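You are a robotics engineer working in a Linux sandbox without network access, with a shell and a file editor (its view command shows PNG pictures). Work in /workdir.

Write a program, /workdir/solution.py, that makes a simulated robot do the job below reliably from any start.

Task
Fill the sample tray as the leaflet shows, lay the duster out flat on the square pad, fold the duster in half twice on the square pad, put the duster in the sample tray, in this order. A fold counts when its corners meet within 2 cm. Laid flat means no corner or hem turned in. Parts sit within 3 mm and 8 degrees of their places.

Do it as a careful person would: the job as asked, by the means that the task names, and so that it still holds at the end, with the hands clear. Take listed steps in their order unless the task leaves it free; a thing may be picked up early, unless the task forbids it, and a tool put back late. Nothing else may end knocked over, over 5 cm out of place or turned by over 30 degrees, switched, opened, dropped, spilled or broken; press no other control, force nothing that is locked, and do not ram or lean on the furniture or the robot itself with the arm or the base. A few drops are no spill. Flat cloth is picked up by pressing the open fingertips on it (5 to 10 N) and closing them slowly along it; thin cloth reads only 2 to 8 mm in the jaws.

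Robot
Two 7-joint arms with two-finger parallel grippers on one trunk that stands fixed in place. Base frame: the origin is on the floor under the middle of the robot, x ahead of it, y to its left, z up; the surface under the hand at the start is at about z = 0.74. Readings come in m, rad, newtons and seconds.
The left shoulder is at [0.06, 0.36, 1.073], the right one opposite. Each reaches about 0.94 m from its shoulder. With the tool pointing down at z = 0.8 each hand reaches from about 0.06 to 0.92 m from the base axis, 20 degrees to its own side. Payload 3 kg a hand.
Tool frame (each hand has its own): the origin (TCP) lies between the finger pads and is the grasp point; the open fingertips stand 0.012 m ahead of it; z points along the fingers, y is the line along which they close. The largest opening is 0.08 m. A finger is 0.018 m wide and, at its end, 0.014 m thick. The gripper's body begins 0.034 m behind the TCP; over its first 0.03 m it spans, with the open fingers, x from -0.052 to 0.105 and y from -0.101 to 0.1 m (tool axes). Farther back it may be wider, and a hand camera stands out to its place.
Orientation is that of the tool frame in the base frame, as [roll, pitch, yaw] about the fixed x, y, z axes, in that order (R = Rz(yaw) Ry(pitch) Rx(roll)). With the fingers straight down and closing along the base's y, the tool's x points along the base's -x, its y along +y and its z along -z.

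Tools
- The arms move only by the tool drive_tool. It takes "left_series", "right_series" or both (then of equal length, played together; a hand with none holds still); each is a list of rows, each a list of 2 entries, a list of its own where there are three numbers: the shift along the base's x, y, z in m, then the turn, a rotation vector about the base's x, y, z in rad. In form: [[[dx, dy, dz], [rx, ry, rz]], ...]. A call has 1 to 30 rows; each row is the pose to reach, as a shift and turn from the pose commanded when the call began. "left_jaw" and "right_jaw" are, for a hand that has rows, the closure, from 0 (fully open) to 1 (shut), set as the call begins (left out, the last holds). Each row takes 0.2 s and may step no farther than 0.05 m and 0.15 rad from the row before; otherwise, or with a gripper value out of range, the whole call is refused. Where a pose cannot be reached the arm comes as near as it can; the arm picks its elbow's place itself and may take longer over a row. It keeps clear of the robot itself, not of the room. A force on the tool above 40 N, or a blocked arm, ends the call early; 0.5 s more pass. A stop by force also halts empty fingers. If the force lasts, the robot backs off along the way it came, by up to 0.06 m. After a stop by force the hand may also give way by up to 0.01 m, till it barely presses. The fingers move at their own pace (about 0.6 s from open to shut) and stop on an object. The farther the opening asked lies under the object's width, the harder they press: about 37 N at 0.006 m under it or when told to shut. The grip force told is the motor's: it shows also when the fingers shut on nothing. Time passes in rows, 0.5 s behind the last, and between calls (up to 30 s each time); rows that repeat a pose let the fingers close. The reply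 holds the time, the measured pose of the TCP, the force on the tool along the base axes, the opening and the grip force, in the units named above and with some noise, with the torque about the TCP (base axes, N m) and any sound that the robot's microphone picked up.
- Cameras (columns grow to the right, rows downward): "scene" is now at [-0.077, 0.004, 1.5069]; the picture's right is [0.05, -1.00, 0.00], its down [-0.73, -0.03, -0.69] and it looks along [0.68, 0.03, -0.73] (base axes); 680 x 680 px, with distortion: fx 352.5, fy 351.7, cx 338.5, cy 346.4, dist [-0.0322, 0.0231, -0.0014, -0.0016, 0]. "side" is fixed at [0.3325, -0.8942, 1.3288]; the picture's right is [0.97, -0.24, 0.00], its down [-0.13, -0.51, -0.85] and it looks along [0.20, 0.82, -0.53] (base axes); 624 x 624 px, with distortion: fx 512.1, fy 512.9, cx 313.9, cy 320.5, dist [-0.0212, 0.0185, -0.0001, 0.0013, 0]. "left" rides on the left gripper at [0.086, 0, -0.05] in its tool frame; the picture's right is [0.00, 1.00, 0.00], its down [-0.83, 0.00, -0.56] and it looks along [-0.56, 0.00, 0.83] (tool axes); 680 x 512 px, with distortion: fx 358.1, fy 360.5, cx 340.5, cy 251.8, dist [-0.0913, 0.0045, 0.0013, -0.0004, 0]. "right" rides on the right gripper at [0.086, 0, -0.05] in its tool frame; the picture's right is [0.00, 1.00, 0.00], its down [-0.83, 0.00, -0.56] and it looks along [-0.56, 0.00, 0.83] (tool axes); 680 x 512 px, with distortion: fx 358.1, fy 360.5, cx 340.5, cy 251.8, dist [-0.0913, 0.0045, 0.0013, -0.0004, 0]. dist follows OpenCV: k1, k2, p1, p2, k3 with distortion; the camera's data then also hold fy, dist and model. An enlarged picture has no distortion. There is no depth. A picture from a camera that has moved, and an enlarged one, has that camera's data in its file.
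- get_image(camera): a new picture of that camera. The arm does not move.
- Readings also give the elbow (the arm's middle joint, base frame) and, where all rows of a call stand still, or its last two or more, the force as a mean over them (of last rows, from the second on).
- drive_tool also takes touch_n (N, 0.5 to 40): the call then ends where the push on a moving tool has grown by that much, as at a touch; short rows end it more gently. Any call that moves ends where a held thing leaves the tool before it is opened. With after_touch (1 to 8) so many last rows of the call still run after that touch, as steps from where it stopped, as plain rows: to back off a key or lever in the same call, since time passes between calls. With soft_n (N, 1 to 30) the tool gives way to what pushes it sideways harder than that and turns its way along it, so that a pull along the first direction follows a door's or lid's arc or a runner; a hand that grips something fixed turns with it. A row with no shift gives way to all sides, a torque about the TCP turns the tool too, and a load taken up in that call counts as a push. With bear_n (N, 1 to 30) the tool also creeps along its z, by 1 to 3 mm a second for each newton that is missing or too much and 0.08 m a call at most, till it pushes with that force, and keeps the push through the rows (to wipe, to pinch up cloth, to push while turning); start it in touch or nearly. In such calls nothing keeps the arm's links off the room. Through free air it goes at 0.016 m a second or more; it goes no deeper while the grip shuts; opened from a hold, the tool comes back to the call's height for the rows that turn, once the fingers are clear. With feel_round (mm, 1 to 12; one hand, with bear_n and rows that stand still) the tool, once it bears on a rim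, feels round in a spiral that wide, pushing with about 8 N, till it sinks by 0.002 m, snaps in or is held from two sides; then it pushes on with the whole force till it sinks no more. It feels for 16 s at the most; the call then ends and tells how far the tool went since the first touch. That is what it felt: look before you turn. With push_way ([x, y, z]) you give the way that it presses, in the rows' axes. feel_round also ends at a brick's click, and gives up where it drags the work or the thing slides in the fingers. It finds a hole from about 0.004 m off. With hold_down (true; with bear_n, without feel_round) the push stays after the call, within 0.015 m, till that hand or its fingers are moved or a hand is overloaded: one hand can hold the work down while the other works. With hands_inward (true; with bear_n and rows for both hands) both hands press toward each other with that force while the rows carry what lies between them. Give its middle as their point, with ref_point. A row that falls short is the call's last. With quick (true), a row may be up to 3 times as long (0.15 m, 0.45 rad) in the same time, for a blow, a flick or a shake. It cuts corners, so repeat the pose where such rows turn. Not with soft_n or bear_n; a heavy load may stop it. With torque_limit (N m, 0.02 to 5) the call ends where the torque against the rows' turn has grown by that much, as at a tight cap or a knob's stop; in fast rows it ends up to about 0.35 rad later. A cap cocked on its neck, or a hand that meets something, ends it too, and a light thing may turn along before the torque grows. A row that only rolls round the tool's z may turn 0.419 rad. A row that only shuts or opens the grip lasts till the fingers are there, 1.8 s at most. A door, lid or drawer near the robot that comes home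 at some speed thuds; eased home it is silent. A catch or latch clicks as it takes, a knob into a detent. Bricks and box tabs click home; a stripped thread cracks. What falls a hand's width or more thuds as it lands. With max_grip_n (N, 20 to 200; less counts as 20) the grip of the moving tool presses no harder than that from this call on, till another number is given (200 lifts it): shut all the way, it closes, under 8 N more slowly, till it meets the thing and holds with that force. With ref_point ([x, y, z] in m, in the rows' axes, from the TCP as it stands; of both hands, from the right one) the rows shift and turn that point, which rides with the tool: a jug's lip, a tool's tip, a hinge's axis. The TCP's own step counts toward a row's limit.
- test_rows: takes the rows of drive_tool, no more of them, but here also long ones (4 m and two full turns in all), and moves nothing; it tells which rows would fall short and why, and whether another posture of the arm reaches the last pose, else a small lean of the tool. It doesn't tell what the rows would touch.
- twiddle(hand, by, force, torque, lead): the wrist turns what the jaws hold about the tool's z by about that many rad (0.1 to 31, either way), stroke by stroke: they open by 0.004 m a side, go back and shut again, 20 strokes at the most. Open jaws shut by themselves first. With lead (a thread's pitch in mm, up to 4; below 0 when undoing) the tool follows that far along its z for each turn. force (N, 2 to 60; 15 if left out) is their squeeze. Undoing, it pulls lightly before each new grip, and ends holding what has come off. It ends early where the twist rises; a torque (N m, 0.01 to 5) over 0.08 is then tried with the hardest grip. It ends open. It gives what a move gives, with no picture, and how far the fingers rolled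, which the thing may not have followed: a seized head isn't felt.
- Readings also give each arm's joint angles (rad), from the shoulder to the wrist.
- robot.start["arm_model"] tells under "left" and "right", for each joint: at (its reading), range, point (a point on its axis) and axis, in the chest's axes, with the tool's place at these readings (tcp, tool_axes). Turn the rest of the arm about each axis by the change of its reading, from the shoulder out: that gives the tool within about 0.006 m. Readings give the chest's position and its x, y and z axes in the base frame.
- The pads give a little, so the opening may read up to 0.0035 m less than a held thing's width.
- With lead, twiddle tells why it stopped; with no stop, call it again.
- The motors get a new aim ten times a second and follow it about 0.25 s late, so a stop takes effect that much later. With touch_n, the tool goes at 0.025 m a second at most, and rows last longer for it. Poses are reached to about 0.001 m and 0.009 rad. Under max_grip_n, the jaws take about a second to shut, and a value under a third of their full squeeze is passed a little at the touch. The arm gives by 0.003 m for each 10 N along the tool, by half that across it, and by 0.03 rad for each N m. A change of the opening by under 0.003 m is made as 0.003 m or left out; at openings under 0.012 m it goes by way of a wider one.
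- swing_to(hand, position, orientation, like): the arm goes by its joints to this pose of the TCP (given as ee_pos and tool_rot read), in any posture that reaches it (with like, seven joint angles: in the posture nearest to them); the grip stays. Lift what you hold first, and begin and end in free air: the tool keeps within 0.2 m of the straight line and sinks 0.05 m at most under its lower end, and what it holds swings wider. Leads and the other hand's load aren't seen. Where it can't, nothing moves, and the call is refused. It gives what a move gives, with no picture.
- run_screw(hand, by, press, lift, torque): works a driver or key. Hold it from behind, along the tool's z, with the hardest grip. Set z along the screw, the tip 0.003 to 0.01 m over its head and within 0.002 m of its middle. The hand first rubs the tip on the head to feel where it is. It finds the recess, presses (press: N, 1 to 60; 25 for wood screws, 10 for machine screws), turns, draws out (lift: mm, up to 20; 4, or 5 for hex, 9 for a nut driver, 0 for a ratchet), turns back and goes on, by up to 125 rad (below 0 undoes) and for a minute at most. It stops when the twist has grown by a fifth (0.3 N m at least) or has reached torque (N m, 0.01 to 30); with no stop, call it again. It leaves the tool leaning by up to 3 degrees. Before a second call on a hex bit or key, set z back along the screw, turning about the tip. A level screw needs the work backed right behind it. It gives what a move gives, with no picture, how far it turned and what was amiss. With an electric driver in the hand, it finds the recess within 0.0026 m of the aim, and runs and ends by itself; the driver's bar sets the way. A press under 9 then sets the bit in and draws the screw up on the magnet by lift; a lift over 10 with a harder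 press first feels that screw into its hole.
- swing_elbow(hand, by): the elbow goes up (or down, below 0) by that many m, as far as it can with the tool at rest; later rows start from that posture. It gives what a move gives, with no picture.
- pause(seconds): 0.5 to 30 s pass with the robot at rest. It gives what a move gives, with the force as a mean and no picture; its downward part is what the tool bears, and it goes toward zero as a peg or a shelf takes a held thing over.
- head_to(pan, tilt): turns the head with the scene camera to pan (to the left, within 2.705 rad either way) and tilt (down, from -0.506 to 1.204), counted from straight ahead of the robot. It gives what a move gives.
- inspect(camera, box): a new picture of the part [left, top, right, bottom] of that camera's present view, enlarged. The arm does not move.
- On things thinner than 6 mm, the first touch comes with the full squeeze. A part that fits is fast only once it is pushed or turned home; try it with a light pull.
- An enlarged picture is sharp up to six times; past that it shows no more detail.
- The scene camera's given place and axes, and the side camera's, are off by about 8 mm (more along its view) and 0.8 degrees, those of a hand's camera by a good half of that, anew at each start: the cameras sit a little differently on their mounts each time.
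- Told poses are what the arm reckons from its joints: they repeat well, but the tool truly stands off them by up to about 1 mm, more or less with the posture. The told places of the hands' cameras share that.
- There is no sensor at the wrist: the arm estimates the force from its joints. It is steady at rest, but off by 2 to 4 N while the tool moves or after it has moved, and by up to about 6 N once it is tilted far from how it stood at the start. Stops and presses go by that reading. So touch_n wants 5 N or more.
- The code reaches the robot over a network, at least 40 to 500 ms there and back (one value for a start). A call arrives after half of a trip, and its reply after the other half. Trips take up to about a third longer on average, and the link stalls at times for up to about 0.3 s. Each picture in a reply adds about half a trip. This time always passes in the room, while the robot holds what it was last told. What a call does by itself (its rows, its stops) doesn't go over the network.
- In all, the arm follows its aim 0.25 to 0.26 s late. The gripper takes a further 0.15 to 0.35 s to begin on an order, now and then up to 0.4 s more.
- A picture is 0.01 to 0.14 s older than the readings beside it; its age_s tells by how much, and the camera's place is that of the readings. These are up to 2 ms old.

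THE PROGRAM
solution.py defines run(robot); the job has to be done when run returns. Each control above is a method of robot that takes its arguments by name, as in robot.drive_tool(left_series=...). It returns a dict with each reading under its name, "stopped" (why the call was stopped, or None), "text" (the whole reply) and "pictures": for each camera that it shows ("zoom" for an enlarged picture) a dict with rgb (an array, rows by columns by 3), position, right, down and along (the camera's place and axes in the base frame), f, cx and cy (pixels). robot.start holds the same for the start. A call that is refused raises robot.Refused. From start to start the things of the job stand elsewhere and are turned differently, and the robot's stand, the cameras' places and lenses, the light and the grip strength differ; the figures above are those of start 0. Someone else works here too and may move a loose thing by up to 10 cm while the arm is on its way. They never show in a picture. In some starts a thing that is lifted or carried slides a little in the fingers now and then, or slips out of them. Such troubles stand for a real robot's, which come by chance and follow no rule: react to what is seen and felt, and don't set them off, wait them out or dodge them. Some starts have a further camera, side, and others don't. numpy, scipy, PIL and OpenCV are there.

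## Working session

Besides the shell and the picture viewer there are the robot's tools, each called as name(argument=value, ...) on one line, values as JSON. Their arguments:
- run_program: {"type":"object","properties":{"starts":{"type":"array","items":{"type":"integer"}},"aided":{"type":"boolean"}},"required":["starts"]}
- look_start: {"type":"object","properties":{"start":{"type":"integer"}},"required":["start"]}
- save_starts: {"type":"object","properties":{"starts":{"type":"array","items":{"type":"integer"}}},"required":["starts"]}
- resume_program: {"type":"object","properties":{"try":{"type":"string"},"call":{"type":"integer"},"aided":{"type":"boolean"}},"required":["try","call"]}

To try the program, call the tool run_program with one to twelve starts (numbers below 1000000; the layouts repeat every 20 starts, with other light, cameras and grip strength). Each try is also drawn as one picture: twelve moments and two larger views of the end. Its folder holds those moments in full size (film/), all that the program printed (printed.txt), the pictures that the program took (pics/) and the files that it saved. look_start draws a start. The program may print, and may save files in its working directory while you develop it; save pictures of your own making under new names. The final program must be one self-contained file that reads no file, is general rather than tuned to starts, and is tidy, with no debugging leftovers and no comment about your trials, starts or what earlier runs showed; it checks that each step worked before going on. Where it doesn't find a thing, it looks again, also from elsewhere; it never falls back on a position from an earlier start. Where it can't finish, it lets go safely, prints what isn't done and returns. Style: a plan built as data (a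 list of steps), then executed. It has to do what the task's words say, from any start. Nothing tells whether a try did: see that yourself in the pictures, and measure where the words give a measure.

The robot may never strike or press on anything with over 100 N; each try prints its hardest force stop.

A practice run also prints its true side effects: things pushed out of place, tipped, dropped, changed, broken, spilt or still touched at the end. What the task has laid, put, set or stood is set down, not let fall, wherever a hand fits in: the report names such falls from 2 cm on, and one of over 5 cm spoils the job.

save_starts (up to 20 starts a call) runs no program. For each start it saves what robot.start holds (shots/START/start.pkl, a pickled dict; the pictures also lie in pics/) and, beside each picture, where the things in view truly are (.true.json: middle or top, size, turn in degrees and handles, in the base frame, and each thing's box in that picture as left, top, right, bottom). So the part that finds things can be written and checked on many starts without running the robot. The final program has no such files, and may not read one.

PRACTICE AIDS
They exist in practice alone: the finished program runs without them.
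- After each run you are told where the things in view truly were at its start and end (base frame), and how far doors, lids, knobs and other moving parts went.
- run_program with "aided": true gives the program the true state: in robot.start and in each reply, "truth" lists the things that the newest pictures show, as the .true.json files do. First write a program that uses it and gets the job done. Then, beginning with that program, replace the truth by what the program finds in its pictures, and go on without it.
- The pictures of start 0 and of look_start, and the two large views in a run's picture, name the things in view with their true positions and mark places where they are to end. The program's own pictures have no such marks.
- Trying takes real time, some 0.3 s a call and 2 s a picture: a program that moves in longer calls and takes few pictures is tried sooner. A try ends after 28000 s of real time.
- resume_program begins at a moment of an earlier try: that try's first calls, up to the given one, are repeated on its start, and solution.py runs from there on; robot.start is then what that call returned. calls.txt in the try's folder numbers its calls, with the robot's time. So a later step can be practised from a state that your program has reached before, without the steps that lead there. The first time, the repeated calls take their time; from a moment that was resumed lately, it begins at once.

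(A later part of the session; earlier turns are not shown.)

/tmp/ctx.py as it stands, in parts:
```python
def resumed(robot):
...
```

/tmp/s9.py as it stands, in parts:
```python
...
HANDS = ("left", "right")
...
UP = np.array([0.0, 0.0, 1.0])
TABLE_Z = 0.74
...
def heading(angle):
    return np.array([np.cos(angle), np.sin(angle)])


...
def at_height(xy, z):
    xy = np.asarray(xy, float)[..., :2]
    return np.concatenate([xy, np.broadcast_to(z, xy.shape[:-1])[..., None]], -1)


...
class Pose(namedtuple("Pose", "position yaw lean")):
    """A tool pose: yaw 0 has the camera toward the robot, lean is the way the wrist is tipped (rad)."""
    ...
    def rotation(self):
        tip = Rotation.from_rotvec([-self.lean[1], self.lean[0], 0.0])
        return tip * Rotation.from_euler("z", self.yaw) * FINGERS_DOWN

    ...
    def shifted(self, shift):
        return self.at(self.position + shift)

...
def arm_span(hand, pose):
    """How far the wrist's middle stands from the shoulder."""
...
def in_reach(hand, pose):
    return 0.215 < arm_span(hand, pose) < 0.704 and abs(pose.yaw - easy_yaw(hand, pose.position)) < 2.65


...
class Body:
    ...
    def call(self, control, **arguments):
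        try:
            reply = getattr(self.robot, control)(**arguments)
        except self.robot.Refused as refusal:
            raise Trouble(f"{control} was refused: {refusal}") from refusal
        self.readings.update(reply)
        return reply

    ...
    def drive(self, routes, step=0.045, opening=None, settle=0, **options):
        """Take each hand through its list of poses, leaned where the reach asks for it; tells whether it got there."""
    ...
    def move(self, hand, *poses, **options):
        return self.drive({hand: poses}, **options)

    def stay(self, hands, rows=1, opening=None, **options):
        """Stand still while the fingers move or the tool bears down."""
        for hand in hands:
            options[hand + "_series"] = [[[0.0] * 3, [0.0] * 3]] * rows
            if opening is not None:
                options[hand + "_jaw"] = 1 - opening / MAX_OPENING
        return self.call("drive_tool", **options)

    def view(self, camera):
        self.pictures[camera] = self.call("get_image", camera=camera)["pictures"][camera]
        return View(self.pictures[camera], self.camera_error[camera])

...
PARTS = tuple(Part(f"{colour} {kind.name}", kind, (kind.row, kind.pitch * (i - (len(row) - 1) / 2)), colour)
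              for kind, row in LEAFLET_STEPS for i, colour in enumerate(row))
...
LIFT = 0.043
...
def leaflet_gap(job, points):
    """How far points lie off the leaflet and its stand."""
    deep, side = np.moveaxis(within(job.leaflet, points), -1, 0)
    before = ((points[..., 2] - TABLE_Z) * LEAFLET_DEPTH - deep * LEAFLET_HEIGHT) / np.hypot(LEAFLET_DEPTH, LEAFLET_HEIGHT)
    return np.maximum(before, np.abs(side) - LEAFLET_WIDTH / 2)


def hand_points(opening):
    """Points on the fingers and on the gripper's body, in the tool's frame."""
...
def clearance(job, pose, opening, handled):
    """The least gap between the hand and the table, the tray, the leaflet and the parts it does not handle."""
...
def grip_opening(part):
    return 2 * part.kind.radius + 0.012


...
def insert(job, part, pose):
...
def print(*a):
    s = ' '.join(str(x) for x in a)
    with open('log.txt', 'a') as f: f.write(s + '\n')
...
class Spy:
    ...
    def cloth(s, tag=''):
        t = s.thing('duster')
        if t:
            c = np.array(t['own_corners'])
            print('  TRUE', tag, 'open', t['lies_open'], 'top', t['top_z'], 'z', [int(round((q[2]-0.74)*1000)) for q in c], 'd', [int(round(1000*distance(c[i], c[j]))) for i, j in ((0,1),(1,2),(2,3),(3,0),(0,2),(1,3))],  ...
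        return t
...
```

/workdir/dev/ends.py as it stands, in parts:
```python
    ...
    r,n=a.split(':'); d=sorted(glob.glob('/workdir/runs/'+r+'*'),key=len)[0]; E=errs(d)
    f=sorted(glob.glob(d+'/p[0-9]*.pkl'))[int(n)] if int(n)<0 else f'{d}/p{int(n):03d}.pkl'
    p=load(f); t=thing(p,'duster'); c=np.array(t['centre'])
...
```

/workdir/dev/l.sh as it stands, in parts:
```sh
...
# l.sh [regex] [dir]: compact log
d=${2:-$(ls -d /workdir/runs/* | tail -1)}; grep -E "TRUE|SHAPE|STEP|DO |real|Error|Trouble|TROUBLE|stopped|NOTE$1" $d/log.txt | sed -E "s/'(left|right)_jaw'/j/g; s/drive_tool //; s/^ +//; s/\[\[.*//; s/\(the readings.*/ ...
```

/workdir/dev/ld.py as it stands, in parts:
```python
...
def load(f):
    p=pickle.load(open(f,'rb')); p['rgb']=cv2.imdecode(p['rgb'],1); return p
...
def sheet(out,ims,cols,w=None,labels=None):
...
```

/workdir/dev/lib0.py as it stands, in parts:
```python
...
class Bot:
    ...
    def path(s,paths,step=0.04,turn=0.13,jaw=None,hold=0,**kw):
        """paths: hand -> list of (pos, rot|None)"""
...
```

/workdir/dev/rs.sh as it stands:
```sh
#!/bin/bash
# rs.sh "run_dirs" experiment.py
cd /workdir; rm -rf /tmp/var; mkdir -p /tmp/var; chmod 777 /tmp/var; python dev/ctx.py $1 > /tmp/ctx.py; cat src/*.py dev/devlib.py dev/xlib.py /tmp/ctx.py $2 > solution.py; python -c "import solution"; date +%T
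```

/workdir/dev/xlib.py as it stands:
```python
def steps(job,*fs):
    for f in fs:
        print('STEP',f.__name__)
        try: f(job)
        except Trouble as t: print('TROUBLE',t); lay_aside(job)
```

View /workdir/runs/053_start23/film.png

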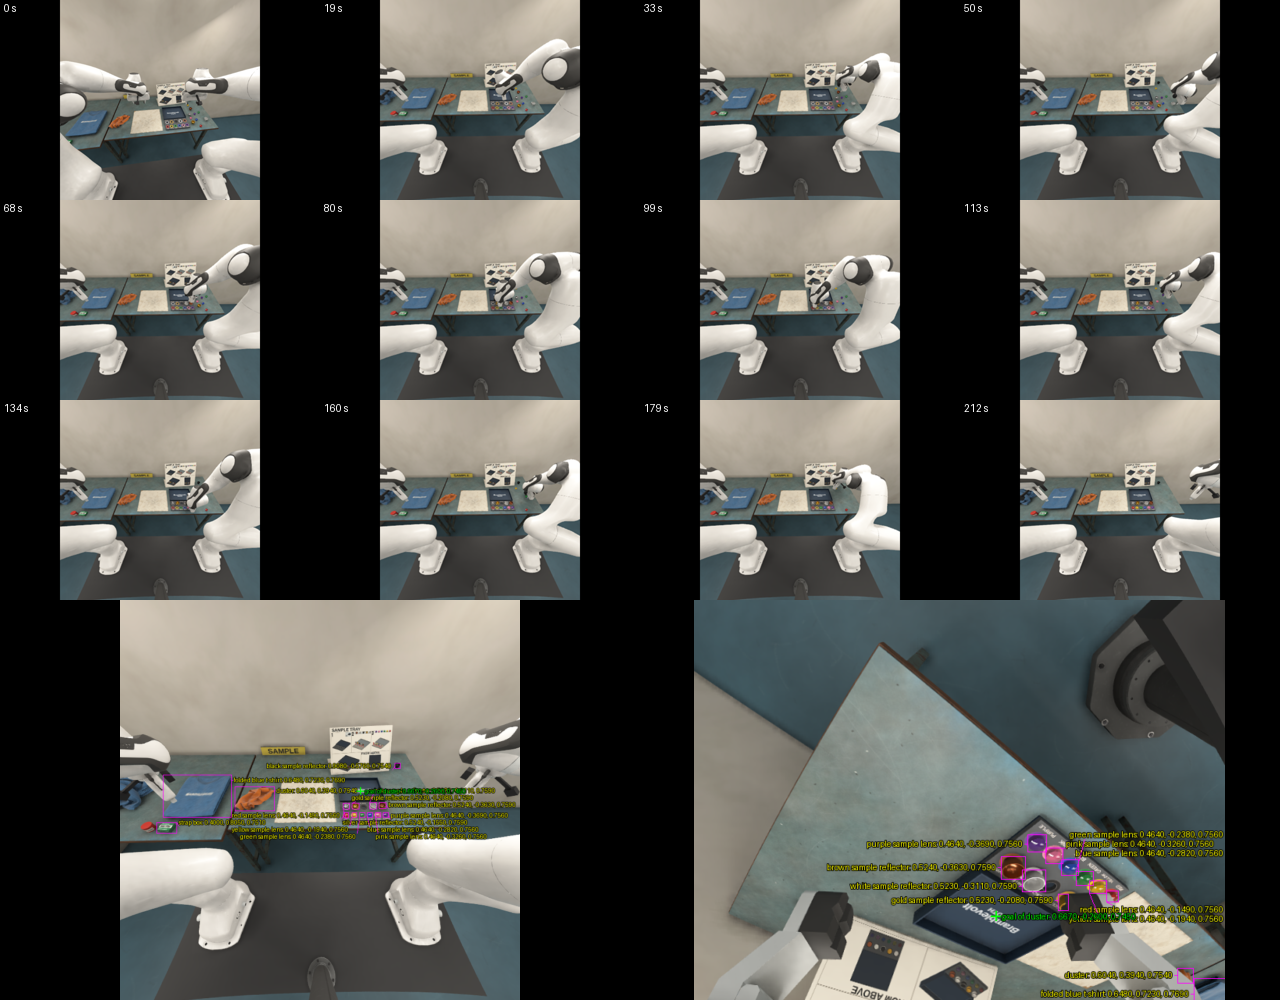

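```bash
cd /workdir; cat src/*.py > /tmp/S.py; cat > /tmp/t.py <<'EOF'
import sys; sys.path.insert(0,'/tmp')
from S import *
np.set_printoptions(precision=4,suppress=True)
class J: pass
job=J(); job.tray=np.array([.5984,-.2596,0]); job.leaflet=np.array([.84,-.298,.0873]); job.seated=set()
P={p.name:p for p in PARTS}
job.loose={P['black reflector']:np.array([.908,-.576]),P['yellow lens']:np.array([.789,-.503]),P['green lens']:np.array([.634,-.589])}
part=P['black reflector']; place=job.loose[part]; op=grip_opening(part)
res=[]
for tilt in np.arange(-24,25)*.05:
  for turn in np.radians(np.arange(-180,181,5)):
    yaw=np.pi/2+turn
    pose=Pose(at_height(place,TABLE_Z+part.kind.grip),yaw,heading(yaw)*tilt)
    if in_reach('right',pose) and in_reach('right',pose.shifted(UP*LIFT)):
        pts=pose.position+pose.rotation.apply(hand_points(op))
        res.append((clearance(job,pose,op,part),tilt,np.degrees(yaw),leaflet_gap(job,pts).min(),pts[:,2].min()-TABLE_Z,arm_span('right',pose)))
res.sort(reverse=True)
for r in res[:12]: print(np.array(r))
print(min(abs(r[1]) for r in res))
EOF
python /tmp/t.py; python - <<'EOF'
import json,glob
for f in glob.glob('/workdir/shots/3/pics/*scene*.true.json'):
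    d=json.load(open(f)); d=d['things'] if isinstance(d,dict) and 'things' in d else d
    for t in d:
        if 'leaflet' in t['name']: print(t)
EOF
```

```text
[  0.0015   0.95   180.       0.0065   0.0035   0.7027]
[  0.0006   0.9    180.       0.0056   0.0064   0.7024]
[ -0.0012   1.     180.       0.0038   0.0006   0.7034]
[ -0.0012   0.85   180.       0.0038   0.0094   0.7026]
[ -0.0032   0.8    180.       0.0018   0.0112   0.7034]
[ -0.0061   0.95   175.      -0.0011   0.0035   0.7035]
[ -0.0064   0.9    175.      -0.0014   0.0064   0.7027]
[ -0.0083   0.85   175.      -0.0033   0.0094   0.7024]
[ -0.0102   0.8    175.      -0.0052   0.0112   0.7028]
[ -0.0121   0.75   175.      -0.0071   0.0111   0.7039]
[ -0.0134   0.9    170.      -0.0084   0.0064   0.703 ]
[ -0.0152   0.85   170.      -0.0102   0.0094   0.7025]
0.75
```

```bash
cd /workdir; sed -n 44,58p runs/037_start3/log.txt | sed -E "s/'(left|right)_jaw'/j/g; s/drive_tool //" | cut -c1-260; ls runs/037_start3/film | head -20; python - <<'EOF'
import pickle,cv2,numpy as np
ims=[]
for n in (36,50,52):
    p=pickle.load(open(f'/workdir/runs/037_start3/p{n:03d}.pkl','rb')); im=cv2.imdecode(p['rgb'],1)[...,::-1]; ims.append(cv2.resize(im,(453,341)))
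cv2.imwrite('/workdir/view/a.png',np.hstack(ims))
EOF
```

```text
   [39] t=81.5 {'bear_n': 8} Rx7 [0.5162, 0.2047, 0.7555] F[0.6, -1.8, 8.5] o=0.0347/0.1
   [40] t=87.5 {'bear_n': 8, j: 1.0} Rx3 [0.5167, 0.2049, 0.7556] F[1.9, -0.2, 7.9] o=0.0027/6.2
   [41] t=88.7 {j: 1.0} Rx3 [0.5158, 0.2042, 0.7642] F[-0.1, 0.4, 2.5] o=0.0027/7.3
   [42] t=92.9 {} Lx12 [0.4253, 0.3101, 1.0001] F[-0.5, 1.3, -1.2] o=0.0025/34.7 Rx12 [0.3585, 0.1518, 0.9995] F[0.6, -1.7, 1.3] o=0.0027/6.7
   [43] t=95.5 {'touch_n': 5} Lx23 [0.4398, 0.3463, 0.9996] F[-2.3, -1.7, -0.8] o=0.0025/34.6 Rx23 [0.3428, 0.1154, 1.0005] F[2.1, 1.7, 1.1] o=0.0027/6.6 stopped in row 10 (left hand): the force on the tool changed by as much as was asked
   [44] t=97.9 {} Lx5 [0.4265, 0.3485, 0.9961] F[0.1, -1.9, -1.0] o=0.0025/34.4 Rx5 [0.3315, 0.1235, 0.9948] F[0.5, -0.6, 2.9] o=0.0027/6.4
   [45] t=102.5 {} Lx20 [0.6867, 0.2367, 0.7721] F[-0.8, -0.7, 1.6] o=0.0025/34.1 Rx20 [0.5921, 0.014, 0.7726] F[1.0, 0.8, 2.8] o=0.0027/6.3
   [46] t=104.1 {j: 0.562, j: 0.562} Lx2 [0.687, 0.2371, 0.7723] F[0.4, 1.8, 0.4] o=0.0355/0.0 Rx2 [0.5921, 0.0137, 0.7723] F[0.1, -0.6, 1.7] o=0.0348/0.0
   [47] t=104.9 {} Lx1 [0.6864, 0.2374, 0.8096] F[-0.4, 0.4, -1.2] o=0.0355/0.0 Rx1 [0.5921, 0.0138, 0.8101] F[0.9, -2.5, 1.9] o=0.0348/0.1
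   [48] t=105.8 {} Lx1 [0.6867, 0.2372, 0.8205] F[-0.6, 0.9, -0.1] o=0.0355/0.0 Rx1 [0.5921, 0.0139, 0.8195] F[2.0, -2.3, 1.0] o=0.0348/0.0
   [49] t=108.9 {j: 0.0, j: 0.0} Lx9 [0.5582, 0.1026, 1.1024] F[-3.0, 0.1, 0.2] o=0.0798/0.0 Rx9 [0.5218, -0.3435, 0.9507] F[1.9, -2.3, 3.1] o=0.0798/0.0
   [50] t=108.9 get_image {'camera': 'left'}
   [51] t=112.5 {j: 0.0, j: 0.0} Lx9 [0.7256, -0.0885, 1.1021] F[-0.8, 0.4, -1.5] o=0.0796/0.1 Rx9 [0.5197, -0.4563, 0.9501] F[0.9, 0.0, 1.8] o=0.0798/0.0
   [52] t=112.5 get_image {'camera': 'left'}
  SHAPE [52] t=112 0.874 size [317 303] sides [354 258 274 123] clean [0.3, 1.0, 0.6, 0.0] n39 [ 0.922 -0.231 -0.161]
00_0s.png
01_11s.png
02_33s.png
03_47s.png
04_61s.png
05_73s.png
06_93s.png
07_109s.png
08_124s.png
09_137s.png
10_160s.png
11_161s.png
```

View /workdir/view/a.png

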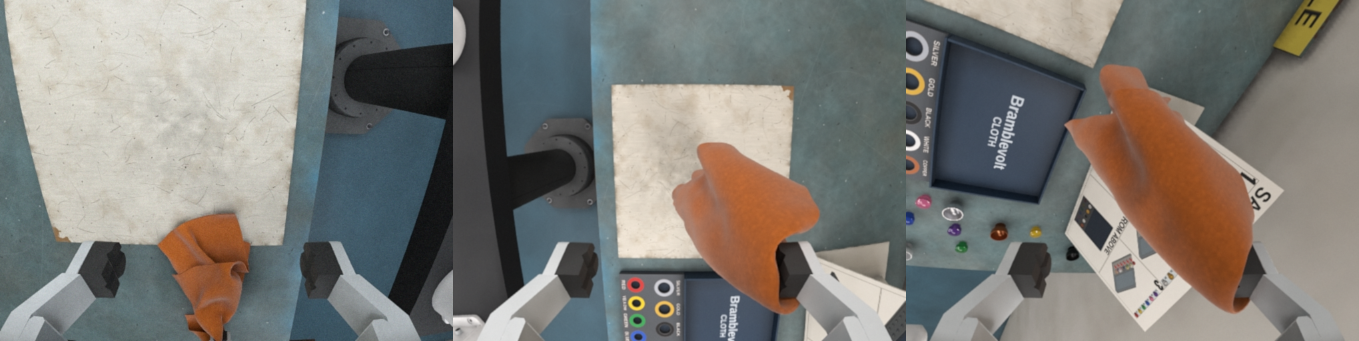

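```bash
cd /workdir; cat dev/ctx.py; cat > dev/x.py <<'EOF'
@dev
def run(robot):
    job=resumed(robot); b=job.body
    def see(tag):
        for h in HANDS: b.view(h)
        robot.cloth(tag)
    see('low')
    b.drive({h:[Pose(at_height(b.pose(h).position,TABLE_Z+0.25),b.pose(h).yaw)] for h in HANDS},opening=0.08); see('up')
    b.stay(['left'],2,opening=0.0); b.stay(['left'],2,opening=0.08); b.view('left'); robot.cloth('shut')
    p=b.pose('left')
    b.call('drive_tool',left_series=[[[0,0,z],[0,0,0]] for z in (-0.07,0,-0.07,0,-0.07,0,0)],quick=True); b.view('left'); robot.cloth('shake')
    b.move('left',p._replace(yaw=p.yaw+1.5),p); b.view('left'); robot.cloth('roll')
    b.call('drive_tool',left_series=[[[x,0,0],[0,0,0]] for x in (-0.06,0.06,-0.06,0.06,0,0)],quick=True); b.view('left'); robot.cloth('shake')
EOF
dev/rs.sh "037_start3" dev/x.py
```

```text
import sys,re
T={}
for r in sys.argv[1:]:
  L=open(f'/workdir/runs/{r}/log.txt').read().split('\n')
  for l in L:
    if l.startswith('frames'):
        fr=[[float(x) for x in v.split()] for v in re.findall(r"\[([^\]]*)\]",l)[:3]]
        E={h:[float(x) for x in v.split(',')] for h,v in re.findall(r"'(left|right)': array\(\[([^\]]*)\]",l)}
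        T[r.split('start')[1]]=(fr,E); break
print(f'''
def resumed(robot):
    T={T}
    robot.start=dict(robot.start); robot.start.setdefault('pictures',{{}})
    job=Job(robot); job.body.call('pause',seconds=0.5); [job.body.view(h) for h in HANDS if h not in job.body.pictures]
    th={{t['name']:t for t in robot.truth}}; pad=np.array(th['square pad']['top'][:2])
    fr,E=min(T.values(),key=lambda v:distance(v[0][1][:2],pad))
    job.tray,job.pad,job.leaflet=[np.array(f) for f in fr]
    job.body.camera_error.update({{h:np.array(e) for h,e in E.items()}})
    print('frames',job.tray,job.pad,job.leaflet,job.body.camera_error)
    return job
''')
01:26:56
```

resume_program(try="037_start3", call=47, aided=true)

```text
start 3: the program ran to its end; ended at 124 s after 17 calls; force stops 0; side effects: none; picture: runs/054_start3/film.png
truly, at the start (base frame, m): gold sample reflector middle [0.486, -0.447, 0.754], turned -140.0 degrees; white sample reflector middle [0.514, -0.619, 0.754], turned 155.0 degrees; silver sample reflector middle [0.61, -0.456, 0.754], turned 102.0 degrees; brown sample reflector middle [0.707, -0.509, 0.754], turned -25.0 degrees; black sample reflector middle [0.908, -0.576, 0.754], turned -153.0 degrees; blue sample lens middle [0.523, -0.508, 0.751], turned -23.0 degrees; pink sample lens middle [0.554, -0.45, 0.751], turned -90.0 degrees; red sample lens middle [0.431, -0.515, 0.751], turned -137.0 degrees; purple sample lens middle [0.615, -0.526, 0.751], turned -101.0 degrees; yellow sample lens middle [0.789, -0.503, 0.751], turned 169.0 degrees; green sample lens middle [0.634, -0.589, 0.751], turned 126.0 degrees; duster middle [0.604, 0.394, 0.754], its own corners [[0.561, 0.469, 0.741], [0.535, 0.389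, 0.741], [0.667, 0.304, 0.741], [0.645, 0.385, 0.759]], 34% lying open; square pad top [0.6, 0.075, 0.742], turned -90.0 degrees; sample tray top [0.667, -0.26, 0.745], turned -90.0 degrees; sample tray middle [0.6, -0.26, 0.754], turned -90.0 degrees
truly, at the end (base frame, m): gold sample reflector middle [0.486, -0.447, 0.754], turned -140.0 degrees; white sample reflector middle [0.514, -0.619, 0.754], turned 155.0 degrees; silver sample reflector middle [0.61, -0.456, 0.754], turned 102.0 degrees; brown sample reflector middle [0.707, -0.509, 0.754], turned -25.0 degrees; black sample reflector middle [0.908, -0.576, 0.754], turned -153.0 degrees; blue sample lens middle [0.523, -0.508, 0.751], turned -23.0 degrees; pink sample lens middle [0.554, -0.45, 0.751], turned -90.0 degrees; red sample lens middle [0.431, -0.515, 0.751], turned -137.0 degrees; purple sample lens middle [0.615, -0.526, 0.751], turned -101.0 degrees; yellow sample lens middle [0.789, -0.503, 0.751], turned 169.0 degrees; green sample lens middle [0.634, -0.589, 0.751], turned 126.0 degrees; duster middle [0.709, 0.237, 0.76], its own corners [[0.752, 0.289, 0.741], [0.655, 0.196, 0.749], [0.727, 0.141, 0.745], [0.748, 0.245, 0.743]], 24% lying open; square pad top [0.6, 0.075, 0.742], turned -90.0 degrees; sample tray top [0.667, -0.26, 0.745], turned -90.0 degrees; sample tray middle [0.6, -0.26, 0.754], turned -90.0 degrees
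```

```bash
cd /workdir; grep TRUE runs/054_start3/log.txt | cut -c1-70; cat > dev/sheet.py <<'EOF'
import sys,glob,pickle,cv2,numpy as np
# sheet.py rundir cols width [n...]
d=glob.glob('/workdir/runs/'+sys.argv[1])[0]; cols,w=int(sys.argv[2]),int(sys.argv[3])
fs=[f'{d}/p{int(n):03d}.pkl' for n in sys.argv[4:]] or sorted(glob.glob(d+'/p*.pkl'))
ims=[]
for f in fs:
    p=pickle.load(open(f,'rb')); im=cv2.resize(cv2.imdecode(p['rgb'],1)[...,::-1],(w,w*3//4),interpolation=cv2.INTER_AREA).copy()
    cv2.putText(im,f[-7:-4]+str(p['cam']),(3,14),0,.5,(0,0,255),1); ims.append(im)
while len(ims)%cols: ims.append(ims[0]*0)
cv2.imwrite('/workdir/view/a.png',np.vstack([np.hstack(ims[i:i+cols]) for i in range(0,len(ims),cols)]))
EOF
python dev/sheet.py 054_start3 4 300
```

```text
  TRUE low open 0.49 top 0.819 z [1, 7, 5, 3] d [214, 257, 217, 100, 2
  TRUE up open 0.13 top 1.001 z [177, 16, 3, 134] d [189, 119, 167, 50
  TRUE shut open 0.13 top 1.001 z [175, 14, 3, 133] d [185, 82, 163, 4
  TRUE shake open 0.24 top 0.792 z [1, 9, 5, 3] d [135, 91, 106, 44, 1
  TRUE roll open 0.24 top 0.792 z [1, 9, 5, 3] d [135, 91, 106, 44, 15
  TRUE shake open 0.24 top 0.792 z [1, 9, 5, 3] d [135, 91, 106, 44, 1
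```

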